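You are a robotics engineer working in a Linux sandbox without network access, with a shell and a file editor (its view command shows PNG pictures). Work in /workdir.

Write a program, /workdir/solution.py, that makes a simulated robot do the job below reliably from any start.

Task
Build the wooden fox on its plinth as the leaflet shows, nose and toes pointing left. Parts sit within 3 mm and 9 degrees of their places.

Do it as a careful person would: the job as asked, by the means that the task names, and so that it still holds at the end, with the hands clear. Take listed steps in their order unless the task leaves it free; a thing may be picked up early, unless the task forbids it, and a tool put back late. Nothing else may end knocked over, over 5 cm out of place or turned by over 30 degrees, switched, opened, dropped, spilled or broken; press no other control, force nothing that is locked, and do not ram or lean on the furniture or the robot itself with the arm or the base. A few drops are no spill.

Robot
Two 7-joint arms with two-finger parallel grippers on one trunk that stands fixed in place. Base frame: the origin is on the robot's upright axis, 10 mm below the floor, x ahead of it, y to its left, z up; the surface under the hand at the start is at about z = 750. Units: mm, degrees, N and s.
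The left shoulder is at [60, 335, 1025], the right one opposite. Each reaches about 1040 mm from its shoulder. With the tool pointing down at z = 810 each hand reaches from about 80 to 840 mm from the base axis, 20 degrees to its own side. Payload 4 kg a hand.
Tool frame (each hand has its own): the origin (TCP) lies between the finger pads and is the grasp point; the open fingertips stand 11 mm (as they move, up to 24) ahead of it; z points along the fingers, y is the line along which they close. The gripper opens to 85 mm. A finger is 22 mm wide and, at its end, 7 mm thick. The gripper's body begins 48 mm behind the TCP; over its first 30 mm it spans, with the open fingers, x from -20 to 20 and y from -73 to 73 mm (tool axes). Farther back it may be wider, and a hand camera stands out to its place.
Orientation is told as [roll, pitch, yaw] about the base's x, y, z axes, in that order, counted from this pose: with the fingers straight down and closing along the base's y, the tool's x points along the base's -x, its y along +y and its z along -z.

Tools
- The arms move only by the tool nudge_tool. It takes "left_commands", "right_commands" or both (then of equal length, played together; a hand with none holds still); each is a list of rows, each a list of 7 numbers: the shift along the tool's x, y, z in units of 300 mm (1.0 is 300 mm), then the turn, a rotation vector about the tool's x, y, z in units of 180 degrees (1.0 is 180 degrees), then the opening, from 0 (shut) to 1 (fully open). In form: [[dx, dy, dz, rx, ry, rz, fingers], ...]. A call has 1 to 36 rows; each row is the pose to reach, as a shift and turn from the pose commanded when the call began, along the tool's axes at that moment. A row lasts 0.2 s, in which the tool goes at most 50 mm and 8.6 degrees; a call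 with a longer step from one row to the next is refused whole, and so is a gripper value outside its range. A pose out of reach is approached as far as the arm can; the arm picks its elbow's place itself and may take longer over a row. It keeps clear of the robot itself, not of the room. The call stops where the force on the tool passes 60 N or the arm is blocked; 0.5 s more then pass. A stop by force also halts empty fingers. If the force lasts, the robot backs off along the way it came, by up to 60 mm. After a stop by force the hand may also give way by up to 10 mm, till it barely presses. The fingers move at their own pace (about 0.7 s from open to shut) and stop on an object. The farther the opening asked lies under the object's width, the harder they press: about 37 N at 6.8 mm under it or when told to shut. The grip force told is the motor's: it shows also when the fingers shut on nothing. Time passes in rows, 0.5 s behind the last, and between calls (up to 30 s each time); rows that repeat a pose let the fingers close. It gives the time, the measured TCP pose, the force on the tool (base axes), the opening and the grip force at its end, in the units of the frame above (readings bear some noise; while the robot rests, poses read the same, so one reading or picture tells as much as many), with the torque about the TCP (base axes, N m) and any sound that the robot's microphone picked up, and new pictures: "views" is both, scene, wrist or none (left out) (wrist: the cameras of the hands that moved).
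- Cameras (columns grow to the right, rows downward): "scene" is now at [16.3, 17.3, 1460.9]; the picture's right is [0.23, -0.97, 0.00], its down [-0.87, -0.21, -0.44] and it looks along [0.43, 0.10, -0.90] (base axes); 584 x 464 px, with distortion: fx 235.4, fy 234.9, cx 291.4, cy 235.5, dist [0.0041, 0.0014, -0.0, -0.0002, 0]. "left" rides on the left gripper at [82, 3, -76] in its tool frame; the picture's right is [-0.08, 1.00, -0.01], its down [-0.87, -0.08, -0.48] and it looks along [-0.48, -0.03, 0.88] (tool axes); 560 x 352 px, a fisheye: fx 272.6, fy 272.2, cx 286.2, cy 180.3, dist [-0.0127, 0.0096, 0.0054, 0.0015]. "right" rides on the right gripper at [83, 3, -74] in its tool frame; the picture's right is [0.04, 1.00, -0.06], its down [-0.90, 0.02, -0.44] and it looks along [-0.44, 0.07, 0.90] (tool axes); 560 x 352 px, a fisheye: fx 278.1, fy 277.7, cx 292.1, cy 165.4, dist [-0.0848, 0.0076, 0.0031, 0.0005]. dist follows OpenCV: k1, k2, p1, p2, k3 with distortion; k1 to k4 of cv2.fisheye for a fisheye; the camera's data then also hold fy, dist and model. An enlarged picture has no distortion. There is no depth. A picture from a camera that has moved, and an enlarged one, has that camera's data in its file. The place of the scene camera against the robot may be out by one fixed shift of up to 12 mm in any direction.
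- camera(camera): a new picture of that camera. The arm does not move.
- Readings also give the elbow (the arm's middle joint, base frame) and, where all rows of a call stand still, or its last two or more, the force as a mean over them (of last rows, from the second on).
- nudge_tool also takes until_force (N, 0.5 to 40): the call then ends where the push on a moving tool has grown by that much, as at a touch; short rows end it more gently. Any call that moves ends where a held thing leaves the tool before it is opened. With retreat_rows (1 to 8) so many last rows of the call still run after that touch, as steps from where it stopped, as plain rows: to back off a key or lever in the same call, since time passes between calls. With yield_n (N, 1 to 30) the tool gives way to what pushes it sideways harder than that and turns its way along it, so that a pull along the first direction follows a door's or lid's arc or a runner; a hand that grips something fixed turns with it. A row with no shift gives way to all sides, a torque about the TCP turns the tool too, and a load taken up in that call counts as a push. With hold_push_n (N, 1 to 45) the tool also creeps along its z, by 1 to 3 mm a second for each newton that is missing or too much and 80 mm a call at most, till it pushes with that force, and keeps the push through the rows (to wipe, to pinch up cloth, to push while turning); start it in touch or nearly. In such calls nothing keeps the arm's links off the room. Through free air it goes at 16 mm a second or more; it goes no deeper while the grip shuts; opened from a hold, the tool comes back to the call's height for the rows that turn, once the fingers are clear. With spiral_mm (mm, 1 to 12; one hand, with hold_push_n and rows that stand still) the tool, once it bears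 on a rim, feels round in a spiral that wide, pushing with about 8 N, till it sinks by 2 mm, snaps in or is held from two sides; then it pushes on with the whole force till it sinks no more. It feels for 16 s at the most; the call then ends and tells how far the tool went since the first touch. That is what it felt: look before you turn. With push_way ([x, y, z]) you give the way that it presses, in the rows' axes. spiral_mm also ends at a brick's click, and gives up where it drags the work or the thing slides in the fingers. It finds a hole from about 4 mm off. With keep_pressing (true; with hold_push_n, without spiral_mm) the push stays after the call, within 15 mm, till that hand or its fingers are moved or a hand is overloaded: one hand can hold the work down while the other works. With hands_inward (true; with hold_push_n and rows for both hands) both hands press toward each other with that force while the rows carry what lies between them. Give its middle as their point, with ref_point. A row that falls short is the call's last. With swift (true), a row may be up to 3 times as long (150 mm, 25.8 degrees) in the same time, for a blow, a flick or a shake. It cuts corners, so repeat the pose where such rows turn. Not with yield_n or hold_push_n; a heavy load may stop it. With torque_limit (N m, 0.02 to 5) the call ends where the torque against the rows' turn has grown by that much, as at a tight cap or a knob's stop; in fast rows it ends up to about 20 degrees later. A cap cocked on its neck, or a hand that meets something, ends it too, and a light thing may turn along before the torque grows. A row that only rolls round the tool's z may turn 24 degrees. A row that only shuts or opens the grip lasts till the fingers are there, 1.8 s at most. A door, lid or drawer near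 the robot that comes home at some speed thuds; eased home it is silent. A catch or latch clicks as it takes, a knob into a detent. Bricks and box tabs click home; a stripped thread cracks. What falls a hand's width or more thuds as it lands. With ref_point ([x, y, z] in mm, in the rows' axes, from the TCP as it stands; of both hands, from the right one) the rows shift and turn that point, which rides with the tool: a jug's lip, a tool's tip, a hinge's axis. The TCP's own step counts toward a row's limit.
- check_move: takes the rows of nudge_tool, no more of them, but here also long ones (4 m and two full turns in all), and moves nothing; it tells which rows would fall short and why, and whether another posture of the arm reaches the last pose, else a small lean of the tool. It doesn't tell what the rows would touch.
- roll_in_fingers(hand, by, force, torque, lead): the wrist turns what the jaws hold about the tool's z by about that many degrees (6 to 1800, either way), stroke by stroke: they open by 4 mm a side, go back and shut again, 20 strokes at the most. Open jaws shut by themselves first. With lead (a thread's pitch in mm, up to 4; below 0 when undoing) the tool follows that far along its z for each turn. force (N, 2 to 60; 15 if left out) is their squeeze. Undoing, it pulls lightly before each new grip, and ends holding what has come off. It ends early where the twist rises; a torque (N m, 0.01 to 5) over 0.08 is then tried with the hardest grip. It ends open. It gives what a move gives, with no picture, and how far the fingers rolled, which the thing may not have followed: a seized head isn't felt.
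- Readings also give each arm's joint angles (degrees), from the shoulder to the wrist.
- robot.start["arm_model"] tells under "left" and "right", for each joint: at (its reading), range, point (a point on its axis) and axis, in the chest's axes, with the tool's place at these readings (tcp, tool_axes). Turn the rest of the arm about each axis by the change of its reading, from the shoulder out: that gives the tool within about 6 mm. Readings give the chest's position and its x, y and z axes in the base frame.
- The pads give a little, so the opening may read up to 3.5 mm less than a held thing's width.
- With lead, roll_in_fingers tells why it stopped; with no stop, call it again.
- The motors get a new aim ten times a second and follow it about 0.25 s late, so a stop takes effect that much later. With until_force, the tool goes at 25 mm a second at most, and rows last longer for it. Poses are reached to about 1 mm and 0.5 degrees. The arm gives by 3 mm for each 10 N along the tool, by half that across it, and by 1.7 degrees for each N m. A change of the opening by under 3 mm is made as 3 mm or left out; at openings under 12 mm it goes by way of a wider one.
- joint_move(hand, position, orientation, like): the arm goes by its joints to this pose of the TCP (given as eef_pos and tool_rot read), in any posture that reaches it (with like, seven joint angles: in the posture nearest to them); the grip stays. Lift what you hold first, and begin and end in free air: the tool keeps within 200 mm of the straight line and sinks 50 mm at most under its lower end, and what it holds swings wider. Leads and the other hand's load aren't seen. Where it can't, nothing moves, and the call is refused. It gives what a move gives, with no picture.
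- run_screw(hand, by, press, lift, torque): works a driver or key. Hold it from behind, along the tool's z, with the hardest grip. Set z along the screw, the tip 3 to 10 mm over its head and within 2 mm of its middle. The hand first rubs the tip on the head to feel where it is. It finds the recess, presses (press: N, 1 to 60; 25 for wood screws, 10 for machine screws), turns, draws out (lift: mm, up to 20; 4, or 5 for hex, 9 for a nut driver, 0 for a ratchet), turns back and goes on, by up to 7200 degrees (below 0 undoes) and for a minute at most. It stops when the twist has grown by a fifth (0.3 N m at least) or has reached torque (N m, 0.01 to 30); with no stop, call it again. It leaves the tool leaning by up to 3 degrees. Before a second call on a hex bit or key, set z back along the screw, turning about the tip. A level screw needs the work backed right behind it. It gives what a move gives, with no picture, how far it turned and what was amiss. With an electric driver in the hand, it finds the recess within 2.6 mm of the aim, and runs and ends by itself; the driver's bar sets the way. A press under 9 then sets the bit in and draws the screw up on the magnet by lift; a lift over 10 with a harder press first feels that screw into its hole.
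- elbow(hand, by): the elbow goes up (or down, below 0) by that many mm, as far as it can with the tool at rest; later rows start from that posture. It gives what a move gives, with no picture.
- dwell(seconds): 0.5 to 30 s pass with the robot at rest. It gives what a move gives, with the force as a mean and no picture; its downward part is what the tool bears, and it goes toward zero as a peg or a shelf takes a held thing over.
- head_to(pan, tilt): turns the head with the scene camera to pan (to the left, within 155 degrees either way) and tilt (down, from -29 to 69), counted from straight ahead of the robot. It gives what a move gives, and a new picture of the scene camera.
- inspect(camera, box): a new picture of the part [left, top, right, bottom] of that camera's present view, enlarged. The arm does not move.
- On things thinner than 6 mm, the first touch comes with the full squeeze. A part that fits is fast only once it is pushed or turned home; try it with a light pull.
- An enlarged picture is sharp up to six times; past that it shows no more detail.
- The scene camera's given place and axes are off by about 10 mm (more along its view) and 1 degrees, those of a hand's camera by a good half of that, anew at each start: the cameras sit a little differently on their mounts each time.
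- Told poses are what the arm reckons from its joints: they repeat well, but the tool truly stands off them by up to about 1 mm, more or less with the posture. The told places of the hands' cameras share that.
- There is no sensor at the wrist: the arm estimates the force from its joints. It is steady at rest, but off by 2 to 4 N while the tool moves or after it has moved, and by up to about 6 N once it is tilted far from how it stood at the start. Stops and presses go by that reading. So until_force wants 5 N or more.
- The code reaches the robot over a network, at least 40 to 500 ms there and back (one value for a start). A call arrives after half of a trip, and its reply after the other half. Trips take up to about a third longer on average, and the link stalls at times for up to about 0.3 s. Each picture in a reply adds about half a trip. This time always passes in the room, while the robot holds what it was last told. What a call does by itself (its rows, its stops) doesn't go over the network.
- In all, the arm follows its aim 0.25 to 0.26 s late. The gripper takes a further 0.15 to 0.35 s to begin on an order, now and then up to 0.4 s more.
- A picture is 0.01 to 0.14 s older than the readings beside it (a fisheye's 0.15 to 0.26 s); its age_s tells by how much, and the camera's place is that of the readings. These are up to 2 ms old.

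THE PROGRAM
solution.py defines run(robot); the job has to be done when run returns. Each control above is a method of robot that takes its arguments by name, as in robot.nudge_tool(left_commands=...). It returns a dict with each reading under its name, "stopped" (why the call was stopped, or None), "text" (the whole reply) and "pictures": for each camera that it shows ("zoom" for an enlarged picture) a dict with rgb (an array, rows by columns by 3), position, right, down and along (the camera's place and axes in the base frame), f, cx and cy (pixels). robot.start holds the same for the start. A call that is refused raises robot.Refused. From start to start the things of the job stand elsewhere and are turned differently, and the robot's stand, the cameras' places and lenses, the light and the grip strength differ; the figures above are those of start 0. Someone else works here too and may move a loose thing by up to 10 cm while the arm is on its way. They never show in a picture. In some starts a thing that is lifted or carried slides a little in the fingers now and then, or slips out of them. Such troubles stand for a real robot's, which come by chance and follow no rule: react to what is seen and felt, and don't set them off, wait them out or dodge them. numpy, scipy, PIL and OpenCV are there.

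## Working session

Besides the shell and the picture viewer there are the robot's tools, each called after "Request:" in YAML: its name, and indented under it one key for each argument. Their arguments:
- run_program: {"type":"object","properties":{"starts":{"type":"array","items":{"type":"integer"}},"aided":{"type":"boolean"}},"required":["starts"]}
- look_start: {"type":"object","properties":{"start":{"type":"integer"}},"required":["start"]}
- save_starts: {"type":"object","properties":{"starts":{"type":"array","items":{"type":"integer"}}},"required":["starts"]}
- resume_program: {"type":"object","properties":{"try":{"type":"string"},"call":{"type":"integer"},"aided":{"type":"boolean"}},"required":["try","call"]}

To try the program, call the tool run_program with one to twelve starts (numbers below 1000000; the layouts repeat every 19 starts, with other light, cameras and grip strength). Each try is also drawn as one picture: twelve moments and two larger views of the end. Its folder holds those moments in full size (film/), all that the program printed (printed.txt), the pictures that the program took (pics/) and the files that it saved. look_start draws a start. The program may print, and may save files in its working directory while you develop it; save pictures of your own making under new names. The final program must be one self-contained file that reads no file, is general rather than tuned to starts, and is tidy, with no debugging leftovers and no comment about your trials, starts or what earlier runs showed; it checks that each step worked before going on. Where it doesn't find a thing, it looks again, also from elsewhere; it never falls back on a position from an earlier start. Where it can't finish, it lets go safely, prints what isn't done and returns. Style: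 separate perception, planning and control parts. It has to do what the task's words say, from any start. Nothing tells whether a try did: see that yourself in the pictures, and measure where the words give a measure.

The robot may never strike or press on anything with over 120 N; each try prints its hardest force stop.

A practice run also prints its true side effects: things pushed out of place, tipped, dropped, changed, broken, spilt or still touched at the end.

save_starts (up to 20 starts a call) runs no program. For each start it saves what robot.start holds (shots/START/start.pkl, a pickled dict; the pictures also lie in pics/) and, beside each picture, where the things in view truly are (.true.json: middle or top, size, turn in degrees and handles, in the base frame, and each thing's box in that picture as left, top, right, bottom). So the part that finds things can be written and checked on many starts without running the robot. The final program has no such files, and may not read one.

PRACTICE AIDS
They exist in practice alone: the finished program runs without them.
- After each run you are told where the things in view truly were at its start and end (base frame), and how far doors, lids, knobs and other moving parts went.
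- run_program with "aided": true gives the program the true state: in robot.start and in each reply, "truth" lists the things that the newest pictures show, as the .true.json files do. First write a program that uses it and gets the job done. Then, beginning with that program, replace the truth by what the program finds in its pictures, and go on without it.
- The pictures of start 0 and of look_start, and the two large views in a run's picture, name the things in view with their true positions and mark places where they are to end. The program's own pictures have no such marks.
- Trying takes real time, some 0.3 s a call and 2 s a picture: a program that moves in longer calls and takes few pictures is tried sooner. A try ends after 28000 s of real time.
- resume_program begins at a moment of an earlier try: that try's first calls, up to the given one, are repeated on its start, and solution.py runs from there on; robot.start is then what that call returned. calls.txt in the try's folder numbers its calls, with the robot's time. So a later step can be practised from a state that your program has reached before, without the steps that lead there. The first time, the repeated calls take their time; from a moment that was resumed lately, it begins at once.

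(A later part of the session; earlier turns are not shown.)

```bash
cd /workdir && cat src/50_job.py
```

```text
# ======================================================================================
# The job
# ======================================================================================

# Roll of the hand, distance and sideways angle of the views by which a hand's camera is trued.
PLINTH_VIEWS = [(130, 290, 0), (45, 250, 30), (45, 250, -30), (-45, 250, -30), (-45, 250, 30), (-130, 190, 0)]

# Roll of the hand and sideways angle of the views that are tried in turn when a look tells too little.
OTHER_VIEWS = [(90, 0), (0, 25), (-90, 0), (135, -25), (45, 0), (-45, 25), (-135, -25)]


def measure_bench(rig, arms, pan):
    """Finds board and plinth, and trues the cameras on the plinth. Returns the scene view and the bench."""
    def sighted(view, guesses):
        plinth = sight_plinth(view, guesses)
        if plinth:
            seen = inv(view.frame) @ plinth.pose
            sightings.append((view, pose(seen[:3, :3], seen[:3, 3] / plinth.shape.scale)))
            bench.plinth = calibrate(sightings, touches)
        return bool(plinth)

    for arm in arms:
        arm.park()
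    picture = rig.call("head_to", pan=pan, tilt=55)["pictures"]["scene"]
    overview = View(picture, Camera("scene", picture))
    bench, sightings, touches = Bench(overview), [], {}
    for arm in arms:
        way, found = (1 if arm.roll > 0 else -1), 0
        for roll, distance, aside in PLINTH_VIEWS:
            centre = bench.plinth.centre
            lookout = arm.lookout(centre, distance, arm.kinematics.above(centre, way * roll), 20, aside)
            arm.cruise(arm.kinematics.sweep(arm.tool, bench.drawn_in(lookout), arm.roll))
            view = arm.look(bench.plinth.surroundings(15 if found else 70))
            if not found:
                bench.adopt_colours(view, overview.camera)
            found += sighted(view, [bench.plinth] if found else bench.plinth_guesses(view))
        if found < 2:
            raise Trouble(f"the {arm.side} camera does not find the plinth")
        touches[arm.camera] = arm.probe(np.r_[bench.plinth.centre[:2], bench.plinth.solids[0].corners[:, 2].max()])
        bench.plinth = calibrate(sightings, touches)
        arm.park()
    view = rig.zoom(overview.camera, overview.frame, bench.plinth.surroundings(50))
    sighted(view, bench.plinth_guesses(view))
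    return overview, Bench(overview, bench.plinth)


class Builder:
    def __init__(self, robot):
        self.rig = Rig(robot)
        self.arms = {side: Arm(self.rig, side) for side in ("left", "right")}
        self.steps = leaflet()
        self.other_views = cycle(OTHER_VIEWS)
        self.overview = self.bench = self.world = self.planner = self.taken_from = None
        self.fox_in_doubt = self.fox_reviewed = False

    def set_up(self):
        for pan in (0, 15, -15):
            try:
                self.overview, self.bench = measure_bench(self.rig, self.arms.values(), pan)
            except Trouble as trouble:
                print(trouble)
                continue
            self.world = World(self.bench)
            self.planner = Planner(self.world, {side: arm.kinematics for side, arm in self.arms.items()})
            return
        raise Trouble("the plinth was not found")

    def nearest_arm(self, point):
        return min(self.arms.values(), key=lambda arm: norm(arm.kinematics.shoulder - point))

    def travel(self, arm, goal):
        for other in self.arms.values():
            if other is not arm:
                other.park()
        arm.cruise(self.planner.route(arm.side, arm.aim, arm.roll, goal, max(arm.width, arm.opening), arm.held))

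    def face(self, arm, point, distance, rotation, aside=0):
        """Brings the empty hand's camera to bear on the point."""
        lookout = self.bench.drawn_in(arm.lookout(point, distance, rotation, aside=aside), margin=(5, 60))
        self.travel(arm, self.planner.raised(arm.side, lookout, arm.opening))

    # ---- finding loose parts ----

    def parts_in(self, view):
        world = self.world
        return Finder(view, list(world.shapes.values()), self.bench, world.built.values(), world.loose).parts()

    def survey(self):
        """Looks over the whole table with the scene camera, tile by tile."""
        for arm in self.arms.values():
            arm.park()
        covers, found = [solid for arm in self.arms.values() for solid in arm.solids], []
        for middle in self.bench.grid(2, 5):
            points = apply(self.bench.frame, middle + block((-160, 160), (-190, 190), (0,)))
            found += self.parts_in(self.rig.zoom(self.overview.camera, self.overview.frame, points, covers))
        self.world.loose = distinct(self.world.loose + sorted(found, key=lambda thing: -thing.match * thing.seen))

    def look_round(self, arm, point, rotation):
        arm.opening = 85
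        self.face(arm, point, 300, rotation)
        self.world.note(self.parts_in(arm.look(disc(point, 125))))

    def seek(self, step):
        """Looks for the step's part with the scene camera, and then from close by with the hands' cameras."""
        self.survey()
        roll, _ = next(self.other_views)
        points = apply(self.bench.frame, self.bench.grid(3, 8))
        for point in sorted(points, key=lambda point: self.bench.beyond_board(point) > 90):
            if not self.world.candidates(step):
                arm = self.nearest_arm(point)
                with suppress(Trouble):
                    self.look_round(arm, point, arm.kinematics.above(point, roll))
        if not self.world.candidates(step):
            raise Trouble(f"no {step.name} is to be seen")

    def choose(self, step):
        """The next plan for the step, made on a close look by the hand that is to carry it out.
        None if that look finds the part in its place."""
        world, found, arm = self.world, [], None
        for looks in range(9):
            if not world.candidates(step):
                self.seek(step)
            things = sorted(world.candidates(step), key=lambda thing: thing not in found)
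            plan = self.planner.next_move(things, step)
            thing, aside = plan.thing if plan else things[-1], 0
            unclear = thing in found and thing.match < GOOD_MATCH and looks < 5
            if plan:
                rotation = pointing_down(thing.pose @ plan.grasp.tool)
                if thing in found and arm.side == plan.side and not unclear:
                    if looks > 1 or gap(pose(rotation), pose(pointing_down(arm.tool)))[1] < 45:
                        return plan
            arm = self.arms[plan.side] if plan else self.nearest_arm(thing.centre)
            arm.opening = plan.opening if plan else 85
            if unclear or looks > 3 or not plan:
                roll, aside = next(self.other_views)
                rotation = arm.kinematics.above(thing.centre, roll)
            self.face(arm, thing.centre, 180, rotation, aside)
            found = self.parts_in(arm.look(disc(thing.centre, thing.shape.radius + 40)))
            world.forget(thing)
            world.note(found)
            for thing in found:
                if world.in_place(thing, step):
                    return world.build_in(thing, step)
        raise Trouble(f"no way was found to take the {step.name}")

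    # ---- checking the fox ----

    def confirm(self, arm, step, thing):
        """Whether the part shows in its place, from where the hand is or else from either side."""
        rotation = pointing_down(arm.tool)
        for aside in (0, 35, -35):
            if aside:
                self.face(arm, thing.centre, 170, rotation, aside)
            seen = locate(arm.look(thing.surroundings(10)), thing.unsure(0.6, 1), self.world.others(thing))
            if seen and self.world.in_place(seen, step):
                self.world.forget(thing)
                self.world.build_in(seen, step)
                return True
        return False

    def review(self):
        """Looks anew at the plinth and at those built parts on which nothing stands."""
        world, centre = self.world, self.bench.plinth.centre
        arm = self.nearest_arm(centre)
        arm.opening = 85
        rotation = arm.kinematics.above(centre, np.clip(arm.roll, -130, 130))
        self.face(arm, centre, 330, rotation)
        view = arm.look(disc(centre, 190))
        world.follow(view, self.bench.plinth_guesses(view))
        checked = []
        while step := next((top for top in world.tops() if top not in checked), None):
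            checked.append(step)
            self.face(arm, world.built[step].centre, 170, rotation)
            if not self.confirm(arm, step, world.built[step]):
                world.doubt(step)
        self.fox_in_doubt, self.fox_reviewed = False, True

    def glance_at_fox(self, arm):
        """Looks past the held part whether the plinth has slid or the newest part has tipped."""
        world, held = self.world, arm.held.moved(arm.tool)
        view = arm.look(np.vstack([thing.surroundings(10) for thing in world.fixed]))
        world.follow(view, [self.bench.plinth], [held])
        for step, thing in list(world.built.items())[-1:]:
            seen = locate(view, thing.unsure(0.8, 1), [held, *world.others(thing)])
            if seen and seen.seen > 0.6 and seen.match > GOOD_MATCH and seen.tilt > 4 and not self.fox_reviewed:
                raise Trouble(f"the {step.name} has tipped")

    def seat_seen(self, arm, step):
        """Looks past the held part where the tenons for it stand."""
        world, held = self.world, arm.held.moved(arm.tool)
        view = arm.look(disc(world.drawn(step).pose[:3, 3], 50))
        supports = []
        for below, thing in zip_longest(step.supports, world.supports(step)):
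            seen = locate(view, thing.unsure(0.8, (0.3, 0.3, 1)), [held, *world.others(thing)], 1.5, 2)
            sound = seen and (below is None or world.in_place(seen, below))
            if not sound and not self.fox_reviewed:
                raise Trouble(f"the {thing.shape.name} under it is not seen in its place")
            supports.append(seen if sound or (seen and seen.match > GOOD_MATCH) else thing)
        world.built.update(zip(step.supports, supports))
        return world.seat(step, supports)

    # ---- handling parts ----

    def pick(self, arm, plan):
        grasp, name = plan.grasp, plan.thing.shape.name
        arm.opening = plan.opening
        nearest = apply(inv(grasp.tool), plan.thing.shape.corners)[:, 2].min()
        back = shift((nearest - fingertip(plan.opening) - 10) * Z)
        self.travel(arm, plan.thing.pose @ grasp.tool @ back)
        thing = locate(arm.look(plan.thing.surroundings(10)), plan.thing.unsure((0.4, 0.4, 0.6), (0.4, 0.4, 1)),
                       self.world.others(plan.thing))
        if thing is None or gap(thing.pose, plan.thing.pose)[0] > 4:
            self.world.note([thing] if thing else [])
            raise Trouble(f"the {name} is not where it was seen")
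        tool = thing.pose @ grasp.tool
        arm.feel(shift(-1.5 * grasp.flush * Z) @ tool, 8)
        if gap(arm.tool, tool)[0] < 3:
            arm.set_fingers(grasp.width - 5 if grasp.flush else 0)
        if not arm.holding or not -5 < arm.width - grasp.width < 2.5:
            arm.set_fingers(plan.opening)
            arm.go([arm.aim @ back])
            raise Trouble(f"the fingers did not get round the {name}")
        self.world.forget(plan.thing)
        arm.held, arm.grasp, self.taken_from = squeezed(thing.moved(inv(arm.tool)), grasp), grasp, thing.pose

    def in_hand(self, arm):
        """Looks how the part lies between the fingers now. Returns it at its pose in the room, or None."""
        expected = squeezed(arm.held, arm.grasp).moved(arm.tool)
        view = arm.look(expected.surroundings(10))
        if not arm.holding:
            raise Trouble(f"the {expected.shape.name} has slipped out of the fingers")
        seen = locate(view, expected, self.world.others(), (4, 0.5, 4), (0.6, 10, 0.6), arm.tool[:3, :3])
        if seen:
            arm.held = seen.moved(inv(arm.tool)).unsure(*PLAY_IN_HAND)
        return seen

    def let_go(self, arm, spare):
        """Opens the fingers and draws back. Returns the part as it was left."""
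        left = arm.held.moved(arm.tool)
        arm.set_fingers(arm.width + spare)
        arm.held = None
        self.world.note([left])
        arm.go([arm.kinematics.eased(arm.tool @ shift(-45 * Z))], rest=2)
        return left

    def lay(self, arm, place):
        """Sets the part down on the bench."""
        self.travel(arm, shift(25 * Z) @ place @ inv(arm.held.pose))
        self.in_hand(arm)
        arm.feel(shift(-1.5 * Z) @ place @ inv(arm.held.pose), 8)
        self.let_go(arm, 14)

    def offer(self, arm, step, by_feel):
        """Brings the part beside its place, takes aim and pushes it onto its tenons. Tells whether
        it went home; by feel, that need not show in the picture too."""
        tool = self.world.drawn(step).pose @ inv(arm.held.pose)
        beside = shift(25 * Z - (25 + arm.held.corners[:, 0].max()) * unit(tool[:3, 0] * [1, 1, 0])) @ tool
        self.travel(arm, self.planner.raised(arm.side, beside, arm.width, arm.held))
        self.glance_at_fox(arm)
        seat = self.seat_seen(arm, step)
        if not self.in_hand(arm):
            raise Trouble(f"the {step.name} does not lie in the fingers as it should")
        tool = seat @ inv(arm.held.pose)
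        if self.planner.clearance(shift(2.5 * Z) @ tool, arm.width + 3, self.world.fixed) < -1:
            raise Trouble(f"the {step.name} has slid too far in the fingers")
        above = arm.kinematics.eased(shift((arm.tool[2, 3] - tool[2, 3]) * Z) @ tool)
        arm.go([above])
        if arm.push_home(tool):
            seen = self.in_hand(arm)
            if self.world.in_place(seen, step) if seen else by_feel:
                return True
        arm.go([shift(12 * Z) @ arm.tool, above], step=12)
        return False

    def insert(self, arm, step):
        """Sets the part into the fox, lets go and looks whether it stays there."""
        self.fox_in_doubt = True
        if not any(self.offer(arm, step, by_feel) for by_feel in (False, True, True)):
            raise Trouble(f"the {step.name} does not go home")
        if not self.confirm(arm, step, self.let_go(arm, 7)):
            raise Trouble(f"the {step.name} is not seen in its place")
        self.fox_in_doubt = self.fox_reviewed = False

    def free_hands(self):
        """Puts back what a hand still holds, and looks for what has slipped out of one."""
        for arm in self.arms.values():
            if arm.held and arm.holding:
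                self.lay(arm, self.taken_from)
            elif arm.held:
                arm.held, self.fox_in_doubt = None, True
                arm.set_fingers(arm.width)
                arm.go([arm.kinematics.eased(shift(50 * Z) @ arm.tool)])
                self.look_round(arm, np.r_[arm.tool[:2, 3], self.bench.height], pointing_down(arm.tool))
                self.survey()

    # ---- the steps in their order ----

    @property
    def open_steps(self):
        return [step for step in self.steps if not self.world or step not in self.world.built]

    def carry_out(self, plan, step):
        arm = self.arms[plan.side]
        try:
            self.pick(arm, plan)
            if plan.place is not None:
                return self.lay(arm, plan.place)
        except Trouble:
            self.planner.failed_grasps.append(plan.thing.pose @ plan.grasp.tool)
            raise
        return self.insert(arm, step)

    def attempt(self):
        """Makes one move toward the first open step."""
        self.free_hands()
        if self.fox_in_doubt:
            self.review()
        step = self.open_steps[0]
        plan = self.choose(step)
        if plan:
            self.carry_out(plan, step)
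        if not self.open_steps:
            self.review()

    def build(self, attempts=12):
        """Works through the steps till all are done or one has failed too often."""
        used = dict.fromkeys(self.steps, 0)
        while self.open_steps and used[self.open_steps[0]] < attempts:
            step = self.open_steps[0]
            used[step] += 1
            try:
                self.attempt()
            except Trouble as trouble:
                print(f"{step.name}: {trouble}")

    def withdraw(self):
        self.free_hands()
        for arm in self.arms.values():
            arm.park()


def run(robot):
    builder = Builder(robot)
    try:
        builder.set_up()
        builder.build()
        builder.withdraw()
    except Trouble as trouble:
        print(trouble)
    missing = ", ".join(step.name for step in builder.open_steps)
    print(f"Not done: {missing}." if missing else "The fox is built.")
```

```bash
cd /workdir && cat src/31_planner.py
```

```text
@dataclass(frozen=True)
class Step:
    """A part's place in the plinth's frame at nominal size, and the steps that it stands on."""
    name: str
    position: tuple
    supports: tuple = ()


def leaflet():
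    """The steps in the leaflet's order. Of the two body blocks, which share a picture, the haunch
    comes first: alone on its legs the chest is close to tipping backward."""
    def on(supports, name, x, y=0):
        below = supports[0].position[2] + np.max(KIT[supports[0].name].corners, axis=0)[2]
        return Step(name, (x, y, below), tuple(supports))

    paws = [Step("paw", (x, y, np.max(PLINTH.corners, axis=0)[2])) for x in (0, 80) for y in (18, -18)]
    legs = [on([paw], "thigh" if paw.position[0] else "foreleg", *paw.position[:2]) for paw in paws]
    chest, haunch = on(legs[:2], "chest", 0), on(legs[2:], "haunch", 80)
    back = on([chest, haunch], "back", 42)
    neck = on([chest], "neck", -10)
    head = on([neck], "head", -14)
    ears = [on([head], "ear", -15, y) for y in (13, -13)]
    tail = on([haunch], "tail", 90)
    return [*paws, *legs, haunch, chest, back, neck, head, *ears, tail, on([tail], "tip", 100)]


def distinct(things):
    """The things without those that lie where an earlier one does."""
    kept = []
    for thing in things:
        if all(min(thing.solids[0].distance(other.centre), other.solids[0].distance(thing.centre)) > 3 for other in kept):
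            kept.append(thing)
    return kept


class World:
    """What is known of the work: the bench, the parts that are built in and the loose ones."""

    def __init__(self, bench):
        self.bench = bench
        self.scale = bench.plinth.shape.scale
        self.shapes = {name: Shape(name, design, self.scale) for name, design in KIT.items()}
        self.built, self.loose = {}, []

    @property
    def fixed(self):
        return [self.bench.plinth, *self.built.values()]

    def others(self, *things):
        return [other for other in self.fixed + self.loose if other not in things]

    def drawn(self, step):
        """The step's part where the leaflet has it."""
        return Thing(self.shapes[step.name], self.bench.plinth.pose @ shift(np.array(step.position) * self.scale))

    def follow(self, view, guesses, covers=()):
        """Looks whether the plinth has slid, with all that is built on it, and takes that in."""
        before = self.bench.plinth
        seen = sight_fox(view, assembly(before, self.built.values()), guesses, [*covers, *self.loose]) or before
        yaw = untwist(inv(before.pose) @ seen.pose)[5]
        if norm((seen.centre - before.centre)[:2]) > 2.2 or abs(yaw) > 1.2:
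            slide = pose(turn(Z, yaw), [*seen.centre[:2], before.centre[2]]) @ shift(-before.centre)
            self.bench.plinth = before.moved(slide)
            self.built = {step: thing.moved(slide) for step, thing in self.built.items()}

    def note(self, found):
        """Takes newly seen loose parts in, in place of those that were thought to lie there."""
        self.loose = distinct(found + self.loose)

    def forget(self, thing):
        self.loose = [other for other in self.loose if other is not thing]

    def tops(self):
        return [step for step in self.built if not any(step in other.supports for other in self.built)]

    def supports(self, step):
        return [self.built[below] for below in step.supports] or [self.bench.plinth]

    def seat(self, step, supports):
        """Where the step's part comes to sit on its supports as they were seen."""
        def tenon(thing):
            return min((solid.corners.mean(axis=0) for solid in thing.solids[1:]), key=lambda at: norm(at - drawn[:3, 3]))

        drawn = self.drawn(step).pose
        ideal = [self.drawn(below) for below in step.supports] or [self.bench.plinth]
        return shift(np.mean([tenon(seen) - tenon(planned) for seen, planned in zip(supports, ideal)], axis=0)) @ drawn

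    def in_place(self, thing, step):
        seat = self.seat(step, self.supports(step))
        misses = [gap(thing.pose @ pose(turn(Z, yaw)), seat) for yaw in {0, 180 * thing.shape.reversible}]
        return thing.shape.name == step.name and any(distance < 2.5 and angle < 4.5 for distance, angle in misses)

    def build_in(self, thing, step):
        self.forget(thing)
        self.built[step] = thing

    def doubt(self, step):
        """Counts the step's part as loose, so that it gets looked at and set in again."""
        self.note([self.built.pop(step)])

    def candidates(self, step):
        """The loose parts that can serve for the step; one that lies on the plinth has to go first."""
        things = [thing for thing in self.loose if thing.shape.name == step.name]
        return [thing for thing in things if self.bench.ground(thing.centre) > self.bench.height + 1] or things


@dataclass
class Grasp:
    """The tool's pose in the part's frame, the part's width there, and how good a hold it is."""
    tool: np.ndarray
    width: float
    merit: float
    flush: bool = False


@dataclass
class Plan:
    """Which arm takes which part how, and the free place for it unless it goes into the fox."""
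    side: str
    thing: Thing
    grasp: Grasp
    opening: float
    place: np.ndarray = None


# Where the fingertips hold each upright part (x, z), and how far along x they may give way.
# The back and the tip narrow upward, so they are held flush with their bottom faces.
HOLDS = {"paw": (-1, 11, 5), "foreleg": (0, 15, 5), "thigh": (-1, 15, 7), "chest": (4, 3, 12),
         "haunch": (-4, 3, 12), "back": (0, 0, 10), "neck": (-3, 3, 4), "head": (0, 5, 4),
         "ear": (0, 1.5, 0), "tail": (6, 12, 4), "tip": (1, 0, 3)}


def building_grasps(shape):
    """Grasps from above with which the part can be set into the fox, the best first."""
    x, z, leeway = np.array(HOLDS[shape.name]) * shape.scale
    lengthwise = shape.name == "ear"
    width = np.ptp(shape.corners[:, 0 if lengthwise else 1])
    grasps = []
    for yaw, aside, lean in product((0, 180), {0, -leeway, leeway}, (0, -10, 10, -20, 20)):
        rotation = turn(Z, yaw + 90 * lengthwise) @ turn(Y, lean) @ FINGERS_DOWN
        tips = pose(rotation, [x + aside, 0, z + 7 * np.sin(np.radians(abs(lean)))])
        grasps.append(Grasp(tips @ shift(-fingertip(width) * Z), width, -abs(lean) / 4 - 2 * bool(aside), z == 0))
    return sorted(grasps, key=lambda grasp: -grasp.merit)


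def pinch(thing, tips):
    """The grasp that closing the fingers at this pose of their tips gives, or None if it won't hold."""
    points = apply(inv(tips) @ thing.pose, thing.shape.skin)
    beyond = np.max([abs(points[:, 0]) - 10, points[:, 2] + 1.5, -points[:, 2] - 36], axis=0)
    between, around = points[beyond < 0], points[beyond < 3]
    if len(between) < 30:
        return None
    low, high = between[:, 1].min(), between[:, 1].max()
    one, other = between[between[:, 1] < low + 0.4][:, ::2], between[between[:, 1] > high - 0.4][:, ::2]
    skew = cdist(one, other).min() / (high - low)
    wedge = (np.ptp(around[:, 1]) - (high - low)) / 3
    if skew > 0.15 or wedge > 0.25 or not 12 < high - low < 78:
        return None
    spread = min(np.ptp(one, axis=0).max(), np.ptp(other, axis=0).max(), 12)
    overhang = norm(apply(inv(tips), thing.centre)[::2] - (one.mean(axis=0) + other.mean(axis=0)) / 2)
    tool = inv(thing.pose) @ tips @ shift([0, (low + high) / 2, -fingertip(high - low)])
    return Grasp(tool, high - low, spread / 3 - 25 * skew - 15 * wedge - overhang / 6)


def level_grasps(thing):
    """Grasps whose fingers close along a level line, however the part lies."""
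    axis = thing.pose[:3, 0 if abs(thing.pose[2, 2]) > 0.8 else 2]
    heading = np.degrees(np.arctan2(axis[1], axis[0]))
    bottom = thing.corners[:, 2].min() + 1.5
    for quarter, askew, lean, aside, height in product(
            range(4), (0, -12, 12, 45), (0, -15, 15, -30, 30, 60), (0, -5, 5, -10, 10),
            {bottom, max(bottom, thing.centre[2] - 6)}):
        yaw = turn(Z, heading + 90 * quarter + askew)
        tips = np.r_[thing.centre[:2], height + 10 * np.sin(np.radians(abs(lean)))] + yaw[:, 0] * aside
        grasp = pinch(thing, pose(yaw @ turn(Y, lean) @ FINGERS_DOWN, tips))
        if grasp:
            grasp.merit -= abs(aside) / 10 + abs(lean) / 60 + bool(askew)
            yield grasp


def moving_grasps(thing, poor=False):
    """Grasps for moving the part, the best first; the poor ones only on request.
    If it leans on something, there are also those that lean with it."""
    grasps = list(level_grasps(thing))
    if angle_between(thing.rest[2], thing.pose[2, :3]) > 3:
        grasps += level_grasps(Thing(thing.shape, pose(thing.rest)))
    grasps.sort(key=lambda grasp: -grasp.merit)
    return [grasp for grasp in grasps if poor or grasp.merit > grasps[0].merit - 6]


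def on_ground(shape, rotation):
    """The pose of the shape, so turned, on level ground with its centre over the origin."""
    return pose(rotation, -((shape.corners - shape.centre) @ rotation[2]).min() * Z) @ shift(-shape.centre)


def sole(shape, rest):
    """The corners on which the resting shape stands, from its centre."""
    corners = (shape.corners - shape.centre) @ rest.T
    return corners[corners[:, 2] < corners[:, 2].min() + 0.3]


def steadiness(shape, rest):
    """By what angle the resting shape can lean before it tips."""
    corners = sole(shape, rest)
    return np.degrees(np.arctan(ConvexHull(corners[:, :2]).equations[:, 2].max() / corners[0, 2]))


def clears_ground(place, grasp):
    """Whether the hand, holding a part at this pose, stays above level ground through the origin."""
    heights = hand_corners(place @ grasp.tool, grasp.width)[:, 2]
    return heights[:PAD_CORNERS].min() > (-0.5 if grasp.flush else 0.8) and heights[PAD_CORNERS:].min() > 3


def excess_lean(rest, grasp, steepest=66):
    """By how much the hand would have to lean more than it can to hold the part in the rest."""
    return max(angle_between(rest @ grasp.tool[:3, 2], -Z) - steepest, 0)


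def laid_pose(shape, rest, grasp):
    """The part's pose over the origin in which this grasp can let it settle into the rest, or None."""
    excess, axis = excess_lean(rest, grasp), np.cross(rest @ grasp.tool[:3, 2], -Z)
    tipped = sole(shape, rest) @ turn(axis, min(1.7 * excess, excess + 14)).T @ unit(np.cross(axis, Z))
    if excess > 50 or (excess and not tipped.min() < 0 < tipped.max()):
        return None
    laid = on_ground(shape, turn(axis, excess) @ rest)
    return laid if clears_ground(laid, grasp) else None


@lru_cache(maxsize=None)
def ways_up(shape, top):
    """The grasps with which the shape can be stood up when it rests with this direction on top."""
    lying = Thing(shape, on_ground(shape, turn_between(np.array(top), Z)))
    return [grasp for grasp in moving_grasps(lying)
            if clears_ground(lying.pose, grasp) and laid_pose(shape, shape.rests[0], grasp) is not None]


# By how much a held part may shift and turn unseen, in the tool's axes.
PLAY_IN_HAND = (0.4, 0.3, 0.5), (0.3, 0.8, 0.3)


def squeezed(thing, grasp):
    """The part, given in the tool's frame, as the closing fingers centre and square it."""
    planned = inv(grasp.tool)
    off = untwist(thing.pose @ grasp.tool) * [1, 0, 1, 0, 1, 0]
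    return Thing(thing.shape, twist(off) @ planned).unsure(*PLAY_IN_HAND)


class Planner:
    MARGIN = 12

    def __init__(self, world, arms):
        self.world, self.bench, self.arms = world, world.bench, arms
        self.failed_grasps = []

    def clearance(self, tool, opening, things):
        """The least distance, up to 10, between the things and the hand on its way in to this pose."""
        solids, corners = hand_solids(round(opening)), hand_corners(tool, opening)
        above = corners[:, 2] - self.bench.ground(corners, 1)
        if (above[:PAD_CORNERS].min() < -2.5 or above[PAD_CORNERS:].min() < 2
                or gap(self.bench.drawn_in(tool, opening), tool)[0] > 1):
            return -10
        near = [thing for thing in things if norm(thing.centre - tool[:3, 3]) < 250 + thing.shape.radius]
        if not near:
            return 10
        points = np.vstack([apply(inv(tool) @ thing.pose, thing.shape.skin[::2]) for thing in near])
        points = np.vstack([points, points + 25 * Z, points + 50 * Z])
        least = 10
        for solid in solids:
            close = ((points > solid.corners.min(axis=0) - 10) & (points < solid.corners.max(axis=0) + 10)).all(axis=1)
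            least = solid.distance(points[close]).min(initial=least)
        return least

    def room(self, thing, grasp, others):
        """The free space round the open fingers at a grasp, and the opening that gives most.
        Each time that a like grasp has failed there, the space counts as less."""
        tool, best = thing.pose @ grasp.tool, (-np.inf, 0)
        for spare in (7, 4.5, 2.5):
            opening = min(grasp.width + 2 * spare, 85)
            if best[0] < spare:
                best = max(best, (min(self.clearance(tool, opening, others), spare), opening))
        failures = sum(gap(tool, failed)[0] < 15 and abs(tool[:3, 1] @ failed[:3, 1]) > 0.9
                       for failed in self.failed_grasps)
        return best[0] - 3.2 * failures, best[1]

    def ways_in(self, step):
        """The arms and grasps with which the step's part can be set into its place."""
        drawn = self.world.drawn(step)
        return [(side, grasp) for grasp in building_grasps(drawn.shape) for side, arm in self.arms.items()
                if arm.reaches(drawn.pose @ grasp.tool) and arm.reaches(shift(14 * Z) @ drawn.pose @ grasp.tool)
                and self.clearance(shift(Z) @ drawn.pose @ grasp.tool, grasp.width + 5, self.world.fixed) > 0]

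    def building(self, thing, step, others):
        """The best plan for taking the part straight to its place in the fox, or None."""
        if thing.tilt > 35:
            return None
        options = []
        for side, grasp in self.ways_in(step):
            arm = self.arms[side]
            if arm.reaches(thing.pose @ grasp.tool):
                room, opening = self.room(thing, grasp, others)
                strain = ramp(arm.stretch(self.world.drawn(step).pose @ grasp.tool), arm.span - 100, arm.span) ** 2
                merit = grasp.merit + min(room, 5) - 1.5 * strain - arm.stretch(thing.pose @ grasp.tool) / 500
                if room > 1.5:
                    options.append((merit, Plan(side, thing, grasp, opening)))
        return max(options, key=lambda option: option[0])[1] if options else None

    def moving(self, thing, rests, takers, last_resort=False):
        """A plan for laying the part, in one of the rests, at a free place within the takers' reach.
        As a last resort it takes a poor hold, or one whose fingers brush a neighbour."""
        others, least_room = self.world.others(thing), -2 if last_resort else 1.5
        grasps = (building_grasps(thing.shape) if thing.tilt < 35 else []) + moving_grasps(thing, last_resort)
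        spots = self._free_spots(thing, takers)

        def holds(rest):
            for grasp in sorted(grasps, key=lambda grasp: excess_lean(rest, grasp) // 15):
                tool, laid = thing.pose @ grasp.tool, laid_pose(thing.shape, rest, grasp)
                for side in sorted(self.arms, key=lambda side: side not in takers):
                    if laid is not None and self.arms[side].reaches(tool):
                        room, opening = self.room(thing, grasp, others)
                        if room > least_room and self.clearance(tool, opening, [thing]) > 1:
                            yield Plan(side, thing, grasp, opening), laid

        for rest in rests:
            for plan, laid in islice(holds(rest), 12):
                plan.place = self._free_place(plan, rest, laid, spots)
                if plan.place is not None:
                    return plan
        return None

    def _free_spots(self, thing, takers, most=10):
        """Roomy places on the board, well apart, the best first."""
        half = self.bench.half - 45
        xs, ys = np.mgrid[-half[0]:half[0]:12, -half[1]:half[1]:12].reshape(2, -1)
        spots = apply(self.bench.frame, np.c_[xs, ys, 0 * xs])
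        taken = np.vstack([apply(other.pose, other.shape.edge_points[::5]) for other in self.world.others(thing)])
        room = cdist(spots[:, :2], taken[:, :2]).min(axis=1) - thing.shape.radius
        handy = np.zeros(len(spots), bool)
        for side in takers:
            shoulder = self.arms[side].shoulder
            distance = norm((spots - shoulder)[:, :2], axis=1)
            handy |= (distance > 310) & (distance < 690) & (spots[:, 1] * np.sign(shoulder[1]) > -150)
        merit = np.minimum(room, 60) - norm(spots - thing.centre, axis=1) / 30 - abs(spots[:, 1]) / 20
        chosen = []
        for k in np.argsort(-merit):
            if handy[k] and room[k] > 8 and len(chosen) < most and all(norm(spots[k] - spot) > 50 for spot in chosen):
                chosen.append(spots[k])
        return chosen

    def _free_place(self, plan, rest, laid, spots):
        """The laid pose at one of the spots, turned so that it is easy to reach and to take up again."""
        def effort(motion):
            twisted, bend, roll = arm.wrist_angles(motion @ tool)
            return twisted / 2 + abs(bend - 70) + abs(roll - first_roll) / 6 + max(abs(roll) - 120, 0)

        def leads_on(motion):
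            settled = motion @ on_ground(shape, rest)
            return not onward or any(
                taker.reaches(settled @ grasp.tool) and self.clearance(settled @ grasp.tool, grasp.width, others) > 6
                for grasp in onward for taker in self.arms.values())

        shape, others = plan.thing.shape, self.world.others(plan.thing)
        arm, tool = self.arms[plan.side], laid @ plan.grasp.tool
        first_roll = arm.wrist_angles(plan.thing.pose @ plan.grasp.tool)[2]
        onward = ways_up(shape, tuple(rest[2])) if rest[2, 2] < 0.9 else []
        for spot in spots:
            motions = [pose(turn(Z, yaw), spot) for yaw in range(0, 360, 20)]
            for motion in sorted((motion for motion in motions if arm.reaches(motion @ tool)), key=effort):
                if self.clearance(motion @ tool, min(plan.grasp.width + 14, 85), others) > 6 and leads_on(motion):
                    return motion @ laid
        return None

    def next_move(self, things, step):
        """What to do first to get one of these parts built in, the first one if possible."""
        plans = (plan for thing in things for plan in [self.building(thing, step, self.world.others(thing))] if plan)
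        return next(plans, None) or next(filter(None, (self.preparing(thing, step) for thing in things)), None)

    def preparing(self, thing, step):
        """A plan that stands the part up, brings it within reach or into the open, or clears a neighbour away."""
        def useful_rests():
            yield upright
            yield from (rest for rest in lying if ways_up(thing.shape, tuple(rest[2])))

        upright, *lying = thing.shape.rests if thing.tilt > 35 else thing.shape.rests[:1]
        lying.sort(key=lambda rest: -rest[2, 2] - min(steadiness(thing.shape, rest), 8))
        takers = {side for side, _ in self.ways_in(step)}
        plan = self.moving(thing, useful_rests(), takers)
        neighbours = sorted((other for other in self.world.loose if 0 < norm(other.centre - thing.centre) < 110),
                            key=lambda other: norm(other.centre - thing.centre) - other.shape.radius)
        for other in neighbours:
            plan = plan or self.moving(other, [other.rest], self.arms)
        return plan or self.moving(thing, [*useful_rests(), *lying], takers, last_resort=True)

    def headroom(self, tool, opening, load=None):
        """How far the hand and its load, a thing in the tool's frame, are above all that is near them."""
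        things = self.world.others()
        circles = np.array([[*thing.centre[:2], thing.shape.radius + 22, thing.corners[:, 2].max()] for thing in things])
        least = np.inf
        for solid in hand_solids(round(opening)) + ([load] if load else []):
            corners = apply(tool, solid.corners)
            middle = corners[:, :2].mean(axis=0)
            near = norm(circles[:, :2] - middle, axis=1) < circles[:, 2] + norm(corners[:, :2] - middle, axis=1).max()
            least = min(least, corners[:, 2].min() - circles[near, 3].max(initial=self.bench.height + 50 * self.world.scale))
        return least

    def raised(self, side, tool, opening, load=None):
        """The pose lifted till the hand and its load are above all that is near them."""
        return self.arms[side].eased(shift(max(self.MARGIN - self.headroom(tool, opening, load), 0) * Z) @ tool)

    def route(self, side, start, roll, goal, opening, load=None):
        """Poses that lead up, across no higher than the things on the bench need, and down to the goal."""
        arm = self.arms[side]
        path = line = [start] + [self.bench.drawn_in(tool, opening) for tool in arm.sweep(start, goal, roll)]
        for _ in range(2):
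            needed = maximum_filter1d([tool[2, 3] + self.MARGIN - self.headroom(tool, opening, load) for tool in path], 3)
            needed = np.minimum(np.maximum.accumulate(needed), np.maximum.accumulate(needed[::-1])[::-1])
            path = [arm.eased(shift(max(height - tool[2, 3], 0) * Z) @ tool) for tool, height in zip(line, needed)]
        return [path[0], *path, path[-1], arm.eased(goal)]
```

```bash
cd /workdir && cat tools/hook.py tools/sum.sh tools/lg.sh tools/build.sh; W=220 tools/lg.sh runs/020_start18 148 165
```

```text
# ---------------- dev hook ----------------
import time as _t, pickle as _pk, traceback as _tb, os as _os
np.set_printoptions(precision=2,suppress=True,linewidth=220)
class D: el=dict(left=0,right=0); out=None; rig=None; n=0; views=[]; truth={}; b=None; t0=0
def log(*a):
    print(f"[{D.rig.readings['time'] if D.rig else 0:.0f} {_t.time()-D.t0:.0f} #{D.n}]",' '.join(' '.join(map(str,a)).replace('np.float64','').replace('array','').split(' ')).replace('   ',' ').replace('  ',' '),file=D.out,flush=True)
def _wrap(owner,name,after=None,before=None):
    f=getattr(owner,name) if owner else globals()[name]
    def g(*a,**k):
        if before: before(*a,**k)
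        r=f(*a,**k)
        if after: after(r,*a,**k)
        return r
    if owner: setattr(owner,name,g)
    else: globals()[name]=g
def _draw(view,things,tag,others=()):
    im=np.ascontiguousarray((255*(view.rgb[...,::-1].clip(0,255)/255)**0.7).astype(np.uint8))
    for t in things:
        o=Outline(view,t,in_the_way(view.covers+solids_of([x for x in others if x is not t]),t,view.eye))
        for q in o.pixels: cv2.circle(im,(int(q[0]*8),int(q[1]*8)),8,(0,255,0),-1,cv2.LINE_AA,3)
        if len(o.pixels): cv2.putText(im,f'{t.shape.name} {t.match:.2f}',(int(o.pixels[:,0].min()),max(30,int(o.pixels[:,1].min())-4)),0,0.55,(255,0,255),2)
    cv2.imwrite(f'o{view.n:04d}_{tag}.jpg',im)
def _call(r,self,control,**k):
    D.rig=self; D.n+=1
    for t in r.get('truth') or []: pass
    if r.get('truth') is not None: D.truth=r['truth']
    D.text=r['text']
    if 'right_elbow' in r:
        if control=='elbow': log('   elbow',k['hand'],D.el[k['hand']],'->',r[k['hand']+'_elbow'])
        D.el={s:r[s+'_elbow'] for s in ('left','right')}
    if r.get('stopped') and 'as much as was asked' not in r['stopped']: log('   stopped:',r['stopped'][:200])
    snd=[l for l in r['text'].splitlines() if 'sound' in l.lower() or 'heard' in l.lower()]
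    if snd: log('   sound',snd)
_wrap(Rig,'call',_call)
def _zoom(v,self,*a,**k): v.n=D.n
_wrap(Rig,'zoom',_zoom)
def _s(t): return f"{t.shape.name}@{t.pose[:3,3].round(1)} yaw {np.degrees(np.arctan2(t.pose[1,0],t.pose[0,0])):.1f} tilt {t.tilt:.1f} m{t.edges:.2f} p{t.paint:.2f} s{t.seen:.2f}" if t else 'None'
def _th(t): return t and (t.shape.name,t.shape.scale,t.pose,t.covariance,t.edges,t.paint,t.seen)
def _keep(kind,view,**k):
    c=view.camera
    with open('views.pkl','ab') as f: _pk.dump(dict(kind=kind,n=view.n,cam=(c.name,c.correction,c.board_warmth,c.table_warmth,c.board_value),covers=[(s.corners,s.planes) for s in view.covers],told=view.told,focal=view.focal,middle=view.middle,png=cv2.imencode('.png',view.raw)[1],truth=D.truth,**k),f)
def _vinit(r,self,picture,*a,**k): self.raw=picture['rgb']; self.n=D.n
_wrap(View,'__init__',_vinit)
def _sp(r,view,guess,riders=()): log('plinth',view.camera.name,_s(r)); _draw(view,[r] if r else guess,'plinth'); _keep('plinth',view,guess=[_th(g) for g in guess],riders=[_th(g) for g in riders],result=_th(r))
_wrap(None,'sight_plinth',_sp)
_wrap(None,'calibrate',lambda r,s,t:t and log('cal',_s(r),round(r.shape.scale,4),'res',round(D.res,2),list(t.values()),[untwist(c.correction) for c in {v.camera:0 for v,_ in s}]))
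def _loc(r,view,exp,others=(),*a,**k):
    log('  locate',_s(r),'miss',r and untwist(inv(exp.pose)@r.pose)); _draw(view,[r or exp],'loc_'+exp.shape.name+('' if r else '_FAIL'),others)
    _keep('locate',view,guess=_th(exp),result=_th(r),others=[_th(o) for o in others],args=(a,k))
_wrap(None,'locate',_loc)
def _parts(r,self,view):
    log(' parts',view.camera.name,'; '.join(_s(t) for t in r)); _draw(view,r,'find',r+self.world.fixed)
    b=self.bench
    _keep('find',view,result=[_th(t) for t in r],built=[_th(t) for t in self.world.built.values()],hints=[_th(t) for t in self.world.loose],bench={**b.__dict__,'plinth':_th(b.plinth)})
_wrap(Builder,'parts_in',_parts)
_wrap(Builder,'survey',lambda r,self:log('SURVEY',len(self.world.loose),sorted(t.shape.name for t in self.world.loose)))
_wrap(Builder,'attempt',before=lambda self,*a:(setattr(D,'b',self),log('STEP',self.open_steps[0].name,self.open_steps[0].position[:2])))
_wrap(Builder,'review',before=lambda self:log('REVIEW'))
_wrap(Planner,'next_move',lambda p,*a:log(' plan',p and (p.side,_s(p.thing),untwist(p.grasp.tool@pose(FINGERS_DOWN)).round(),round(p.grasp.width,1),round(p.opening),None if p.place is None else untwist(p.place).round())))
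_wrap(Arm,'set_fingers',lambda r,self,o:log('  fingers',round(o,1),self.width,self.reading('gripper_force'),'F',self.reading('ft_force')))
def _fol(r,self,path,**k):
    e=(self.tool-path[-1])[:3,3]; q=np.round(self.reading('joint angles')).astype(int)
    if 'until_force' in k: log('  feel','STOP' if r else '',e,'F',self.reading('ft_force'),'q',q)
    elif k.get('step')==4.5: log('  ROCK',e,self.reading('ft_force'))
    elif k.get('free') and (r or norm(e)>2): log('  FOLLOW',self.side,r and r[:60],e,self.tool[:3,3],q,self.reading('ft_force'),'' if r else D.text[:D.text.find('time')][:300])
_wrap(Arm,'follow',_fol)
_wrap(World,'build_in',lambda r,self,t,step:log(' BUILT',step.name,untwist(inv(self.drawn(step).pose)@t.pose)))
_wrap(World,'follow',lambda r,self,*a:D.pl is not self.bench.plinth and log('  SLIDE',(self.bench.plinth.centre-D.pl.centre).round(1)),before=lambda self,*a:setattr(D,'pl',self.bench.plinth))
_wrap(None,'least_squares',lambda r,*a,**k:setattr(D,'res',abs(r.fun).mean()))
_wrap(Trouble,'__init__',lambda r,self,*a:log('TROUBLE',*a))
_run=run
def run(robot):
    D.out=open('out.txt','w'); D.t0=_t.time(); D.n=0; D.rig=None
    import builtins; globals()['print']=lambda *a,**k: builtins.print(*a,**k) if 'file' in k or a[0]=='built' else None
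    try: _run(robot)
    except Exception: log(_tb.format_exc()); print('built','EXC',_tb.format_exc()[-200:])
    log('END'); D.b and _pk.dump(dict(plinth=_th(D.b.bench.plinth),built=[(s.name,s.position,_th(t)) for s,t in D.b.world.built.items()]),open('end.pkl','wb')); print('built',D.b and len(D.b.world.built),'t',D.rig.readings['time'],'wall',round(_t.time()-D.t0))
_wrap(Arm,'push_home',lambda r,self,t:log('  PUSH',r,(self.tool-t)[:3,3],self.reading('ft_force')))
#!/bin/bash
for d in "$@"; do f=$d/out.txt; echo "== ${d#runs/} $(grep ' cal ' $f | tail -1 | grep -o '[0-9.]* res [0-9.]*') scene $(grep -m1 'plinth scene' $f | grep -o 'm0\.[0-9]*\|None') rocks $(grep -c ROCK $f) steps $(grep -c STEP $f) looks $(grep -c 'parts [lr]' $f) reviews $(grep -c REVIEW $f) elbows $(grep -c ' elbow ' $f) $(tail -1 $f)"; grep "TROUBLE\|Error" $f | sed -E 's/^\[[0-9]+ [0-9]+ (#[0-9]+)\] TROUBLE/\1/; s/; the commanded.*//; s/stopped in row [0-9]+ \([a-z ]+\)//; s/did not get through//' | awk '{n=$1; $1=""; if(!($0 in c)) o[++k]=$0; if(c[$0]++<4) f[$0]=f[$0]" "n} END{for(i=1;i<=k;i++) print c[o[i]], o[i], f[o[i]]}'; done
#!/bin/bash
awk -F'#' -v a=$2 -v b=$3 '{split($2,x,"]"); if (x[1]>=a&&x[1]<=b) print}' /workdir/runs/$1/out.txt | grep -v "parts scene" | cut -c1-${W:-200}
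#!/bin/bash
cd /workdir; cat src/*.py > solution.py; [ "$1" = final ] || cat tools/hook.py $1 >> solution.py; python3 -m py_compile solution.py && python3 -c "import solution" && wc -l solution.pyawk: fatal: cannot open file `/workdir/runs/runs/020_start18/out.txt' for reading: No such file or directory
```

```bash
cd /workdir && cat src/22_bench.py; ls runs | tail -30; cat tmp/t7.py
```

```text
class Bench:
    """The blue board, the plinth on it and the free table round it. Its frame lies in the
    middle of the board's top, with x pointing away from the robot."""

    ROUGH_HEIGHT = 750
    THICKNESS = 9
    CELL = 3

    def __init__(self, view, plinth=None):
        self.height = plinth.pose[2, 3] if plinth else self.ROUGH_HEIGHT
        self.frame = shift([550, 0, self.height])
        cells, rgb = self._from_above(view)
        tone, value = warmth(rgb), rgb.max(axis=2)
        central = (abs(cells[..., :2]) < (170, 300)).all(axis=2)
        lit = value > 0.4 * np.median(value[central])
        board = np.percentile(tone[central & lit], 25)
        blue = ((tone < board + 0.17) & lit).astype(np.uint8)
        _, labels = cv2.connectedComponents(cv2.morphologyEx(blue, cv2.MORPH_OPEN, np.ones((5, 5))))
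        largest = np.bincount(labels[central], minlength=2)[1:].argmax() + 1
        if (labels == largest).sum() * self.CELL ** 2 < 1e5:
            raise Trouble("the board is not in view")
        middle, size, angle = cv2.minAreaRect(cells[labels == largest][:, :2].astype(np.float32))
        self.frame = self.frame @ pose(turn(Z, (angle + 45) % 90 - 45), [*middle, 0])
        self.half = np.sort(size) / 2

        cells, rgb = self._from_above(view)
        tone = warmth(rgb)
        beyond = (abs(cells[..., :2]) - self.half).max(axis=2)
        border = (beyond > 8) & (beyond < 35)
        board, table = np.median(tone[beyond < 0]), np.median(tone[border])
        view.camera.board_warmth, view.camera.table_warmth = board, table
        self.low = -self.half - (self._table_beyond(view, -X, 25), self._table_beyond(view, -Y, 170))
        self.high = self.half + (self._table_beyond(view, X, 60), self._table_beyond(view, Y, 170))
        self.plinth = plinth or self._darkest_patch(view, Shape("plinth", PLINTH))

    def _from_above(self, view):
        xs, ys = np.mgrid[-450:451:self.CELL, -750:751:self.CELL]
        cells = np.dstack([xs, ys, np.zeros(xs.shape)])
        return cells, sample(view.rgb, view.project(apply(self.frame, cells)))

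    def _table_beyond(self, view, outward, least):
        """How far the bare table runs on from one side of the board, up to its edge or the leaflet."""
        half, along = np.r_[self.half, 0], np.cross(Z, outward)
        distances = np.arange(least - 14, 280, self.CELL)
        cells = (outward * (half + distances[:, None, None]) + along * half * np.linspace(-1, 1, 100)[:, None]
                 - self.THICKNESS * Z)
        colours = np.log(sample(view.rgb, view.project(apply(self.frame, cells))) + 6)
        ended = np.maximum.accumulate(abs(colours[3:] - colours[:-3]).max(axis=2) > 0.16).mean(axis=1) > 0.3
        return max(least, distances[2:][np.r_[ended, True].argmax()])

    def beyond_board(self, points):
        """How far the points lie beyond the board's edge, seen from above; below 0 on it."""
        return (abs(apply(inv(self.frame), points)[..., :2]) - self.half).max(axis=-1)

    def beyond_table(self, points):
        local = apply(inv(self.frame), points)[..., :2]
        return np.maximum(local - self.high, self.low - local).max(axis=-1)

    def ground(self, points, margin=0):
        """The height of the table, board or plinth under the points, the last two wider by the margin."""
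        slab = self.plinth.shape
        local = apply(inv(self.plinth.pose), points) * [1, 1, 0] + Z
        return (self.height - self.THICKNESS * (self.beyond_board(points) > margin)
                + slab.height * (slab.solids[0].distance(local) < margin))

    def drawn_in(self, tool, opening=85, margin=5):
        """The pose shifted till the hand is over the table or in front of it, clear of walls and leaflet."""
        corners = hand_corners(inv(self.frame) @ tool, opening)[:, :2]
        inward = (np.maximum(self.low + margin - corners.min(axis=0), 0) * (0, 1)
                  - np.maximum(corners.max(axis=0) - self.high + margin, 0))
        return shift(self.frame[:3, :2] @ inward) @ tool

    def grid(self, rows, columns):
        """The middles of so many like cells of the table, in the bench's frame."""
        shares = [((row + 0.5) / rows, (column + 0.5) / columns) for column in range(columns) for row in range(rows)]
        return np.c_[self.low + (self.high - self.low) * shares, np.zeros(len(shares))]

    def plinth_guesses(self, view):
        return [self.plinth, self._darkest_patch(view, self.plinth.shape)]

    def _darkest_patch(self, view, shape):
        """A rough pose of the plinth: the plinth-sized patch of the board that is darkest."""
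        cells, rgb = self._from_above(view)
        value = rgb.max(axis=2)
        on_board = (abs(cells[..., :2]) < self.half).all(axis=2) & view.inside(view.project(apply(self.frame, cells)))
        light = value / np.percentile(value[on_board], 60)
        dark = ramp(light, 0.9, 0.7) * ramp(light, 0.25, 0.35) * on_board * (warmth(rgb) < view.camera.table_warmth)
        share = cv2.blur(dark, (200 // self.CELL, 100 // self.CELL))
        middle = apply(self.frame, cells[share >= 0.95 * share.max()].mean(axis=0))
        middle = view.on_plane(view.project(middle), self.height + 8)
        return Thing(shape, pose(self.frame[:3, :3] @ turn(Z, -90), middle) @ shift(-shape.centre))

    def adopt_colours(self, view, scene):
        """Sets the colour cast of the view's camera by the board in it."""
        pixels = np.mgrid[4:view.size[0]:8, 4:view.size[1]:8].reshape(2, -1).T
        pixels = pixels[self.beyond_board(view.on_plane(pixels, self.height)) < -20]
        colours = view.rgb[pixels[:, 1], pixels[:, 0]]
        view.camera.board_value = np.median(colours.max(axis=1))
        view.camera.board_warmth = np.percentile(warmth(colours), 30)
        view.camera.table_warmth = view.camera.board_warmth + scene.table_warmth - scene.board_warmth


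def sight_plinth(view, guesses):
    """The bare plinth near one of the rough guesses, or None."""
    fits = [search(view, guess.unsure((10, 10, 14), (1.5, 1.5, 3)), tries=12, enough=0.9) for guess in guesses]
    return max((plinth for plinth in fits if plinth.match > LEAST_MATCH and plinth.seen > 0.4),
               key=lambda plinth: plinth.match, default=None)


def sight_fox(view, fox, guesses, others):
    """The plinth with what is built on it, as one thing, near one of the guesses; or None."""
    fits = [locate(view, Thing(fox.shape, guess.pose).unsure((1, 1, 0.6), (0.2, 0.2, 0.6)), others,
                   (7, 7, 1), (0.3, 0.3, 3)) for guess in guesses]
    return max((seen for seen in fits if seen and seen.seen > 0.3 and seen.paint > 0.7),
               key=lambda seen: seen.edges * seen.paint, default=None)


def calibrate(sightings, touches):
    """Returns the plinth at its true pose and size, and sets the cameras' corrections.

    A sighting is a view and the pose, in its camera's frame, of a plinth of nominal size.
    The touches tell, by camera, at what height that camera's hand felt the plinth's top.
    """
    cameras = list({view.camera: None for view, _ in sightings})
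    rough = levelled(sightings[-1][0].told @ sightings[-1][1])
    top = np.array([np.mean(PLINTH.corners, axis=0)[0], 0, np.max(PLINTH.corners, axis=0)[2]])

    def unpack(values):
        errors = dict(zip(cameras, values[5:].reshape(-1, 9)))
        return rough @ twist(np.r_[values[:3], 0, 0, values[3]]), 1 + values[4] / 100, errors

    def residuals(values):
        place, scale, errors = unpack(values)
        terms = [[(place[2, 3] - Bench.ROUGH_HEIGHT) / 10, values[4] / 8]]
        # Each camera sits askew on its mount (six values) and its carrier reckons a little off (three).
        terms += [error / [8, 8, 12, 1, 1, 1, 0.7, 0.7, 0.5] for error in errors.values()]
        for view, seen in sightings:
            error = errors[view.camera]
            expected = inv(shift(error[6:]) @ view.told @ twist(error[:6])) @ place
            far = norm(seen[:3, 3]) / 1000
            terms += [(apply(seen, top) * scale - apply(expected, top * scale)) / (0.3 + np.array([1, 1, 6]) * far ** 2),
                      untwist(inv(expected) @ seen)[3:] / [far, far, 0.2]]
        terms += [[(height + errors[camera][8] - place[2, 3] - top[2] * scale) / 0.2]
                  for camera, height in touches.items()]
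        return np.concatenate(terms)

    values = least_squares(residuals, np.zeros(5 + 9 * len(cameras)), method="lm", ftol=1e-4).x
    result = least_squares(residuals, values, loss="soft_l1", f_scale=2, ftol=1e-4)
    if abs(result.fun).mean() > 3:
        raise Trouble("the views of the plinth do not agree")
    place, scale, errors = unpack(result.x)
    for camera, error in errors.items():
        camera.correction = twist(error[:6])
    return Thing(Shape("plinth", PLINTH, scale), place)

015_start0
015_start1
015_start11
015_start7
016_start0
016_start11
016_start2
016_start3
016_start4
016_start7
017_start0
017_start11
017_start5
017_start7
017_start8
017_start9
018_start11
018_start13
018_start15
018_start16
018_start18
018_start6
019_start13
020_start10
020_start12
020_start14
020_start17
020_start18
020_start2
020_start4
import sys; sys.path.insert(0,'tools')
from dev import *
def setup(run,n,start):
    d=views(run)[n][0]; b=mkbench(d); w=World(b); w.loose=[th(x) for x in d['hints']]; found=[th(x) for x in d['result']]; w.note(found)
    steps=leaflet(); w.built=dict(zip(steps,[th(x) for x in d['built']]))
    st=pickle.load(open(f'shots/{start}/start.pkl','rb'))
    return w,Planner(w,{s:Kinematics(st,s) for s in ('left','right')}),found,steps[len(w.built)]
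if __name__=='__main__':
    w,pl,found,step=setup('018_start18',568,18); p=pl.next_move(found,step); a=pl.arms[p.side]
    s=p.thing.pose@p.grasp.tool; g=shift(25*Z)@p.place@p.grasp.tool
    for t in pl.route(p.side,s,-52,g,40,Thing(p.thing.shape,inv(p.grasp.tool)))[::2]: print(t[:3,3].round(),t[:3,2],np.round(a.wrist_angles(t)))
    w,pl,found,step=setup('018_start13',284,13); t=found[0]; b=w.bench
    print(b.half,b.high,b.low,apply(inv(b.frame),t.centre))
    for side,g in pl.ways_in(step)[:12]:
        T=t.pose@g.tool; a=pl.arms[side]; c=hand_corners(T,g.width+14)
        print(side,a.reaches(T),round(a.stretch(T)-a.span),pl.room(t,g,[])[0],(c[:,2]-b.ground(c,1)).min().round(1),gap(b.drawn_in(T,g.width+14),T)[0].round())
    p=pl.next_move(found,step); print(p and (p.side,p.grasp.width,p.grasp.merit,p.opening,untwist(p.grasp.tool@pose(FINGERS_DOWN)),p.place[:3,3]))
```

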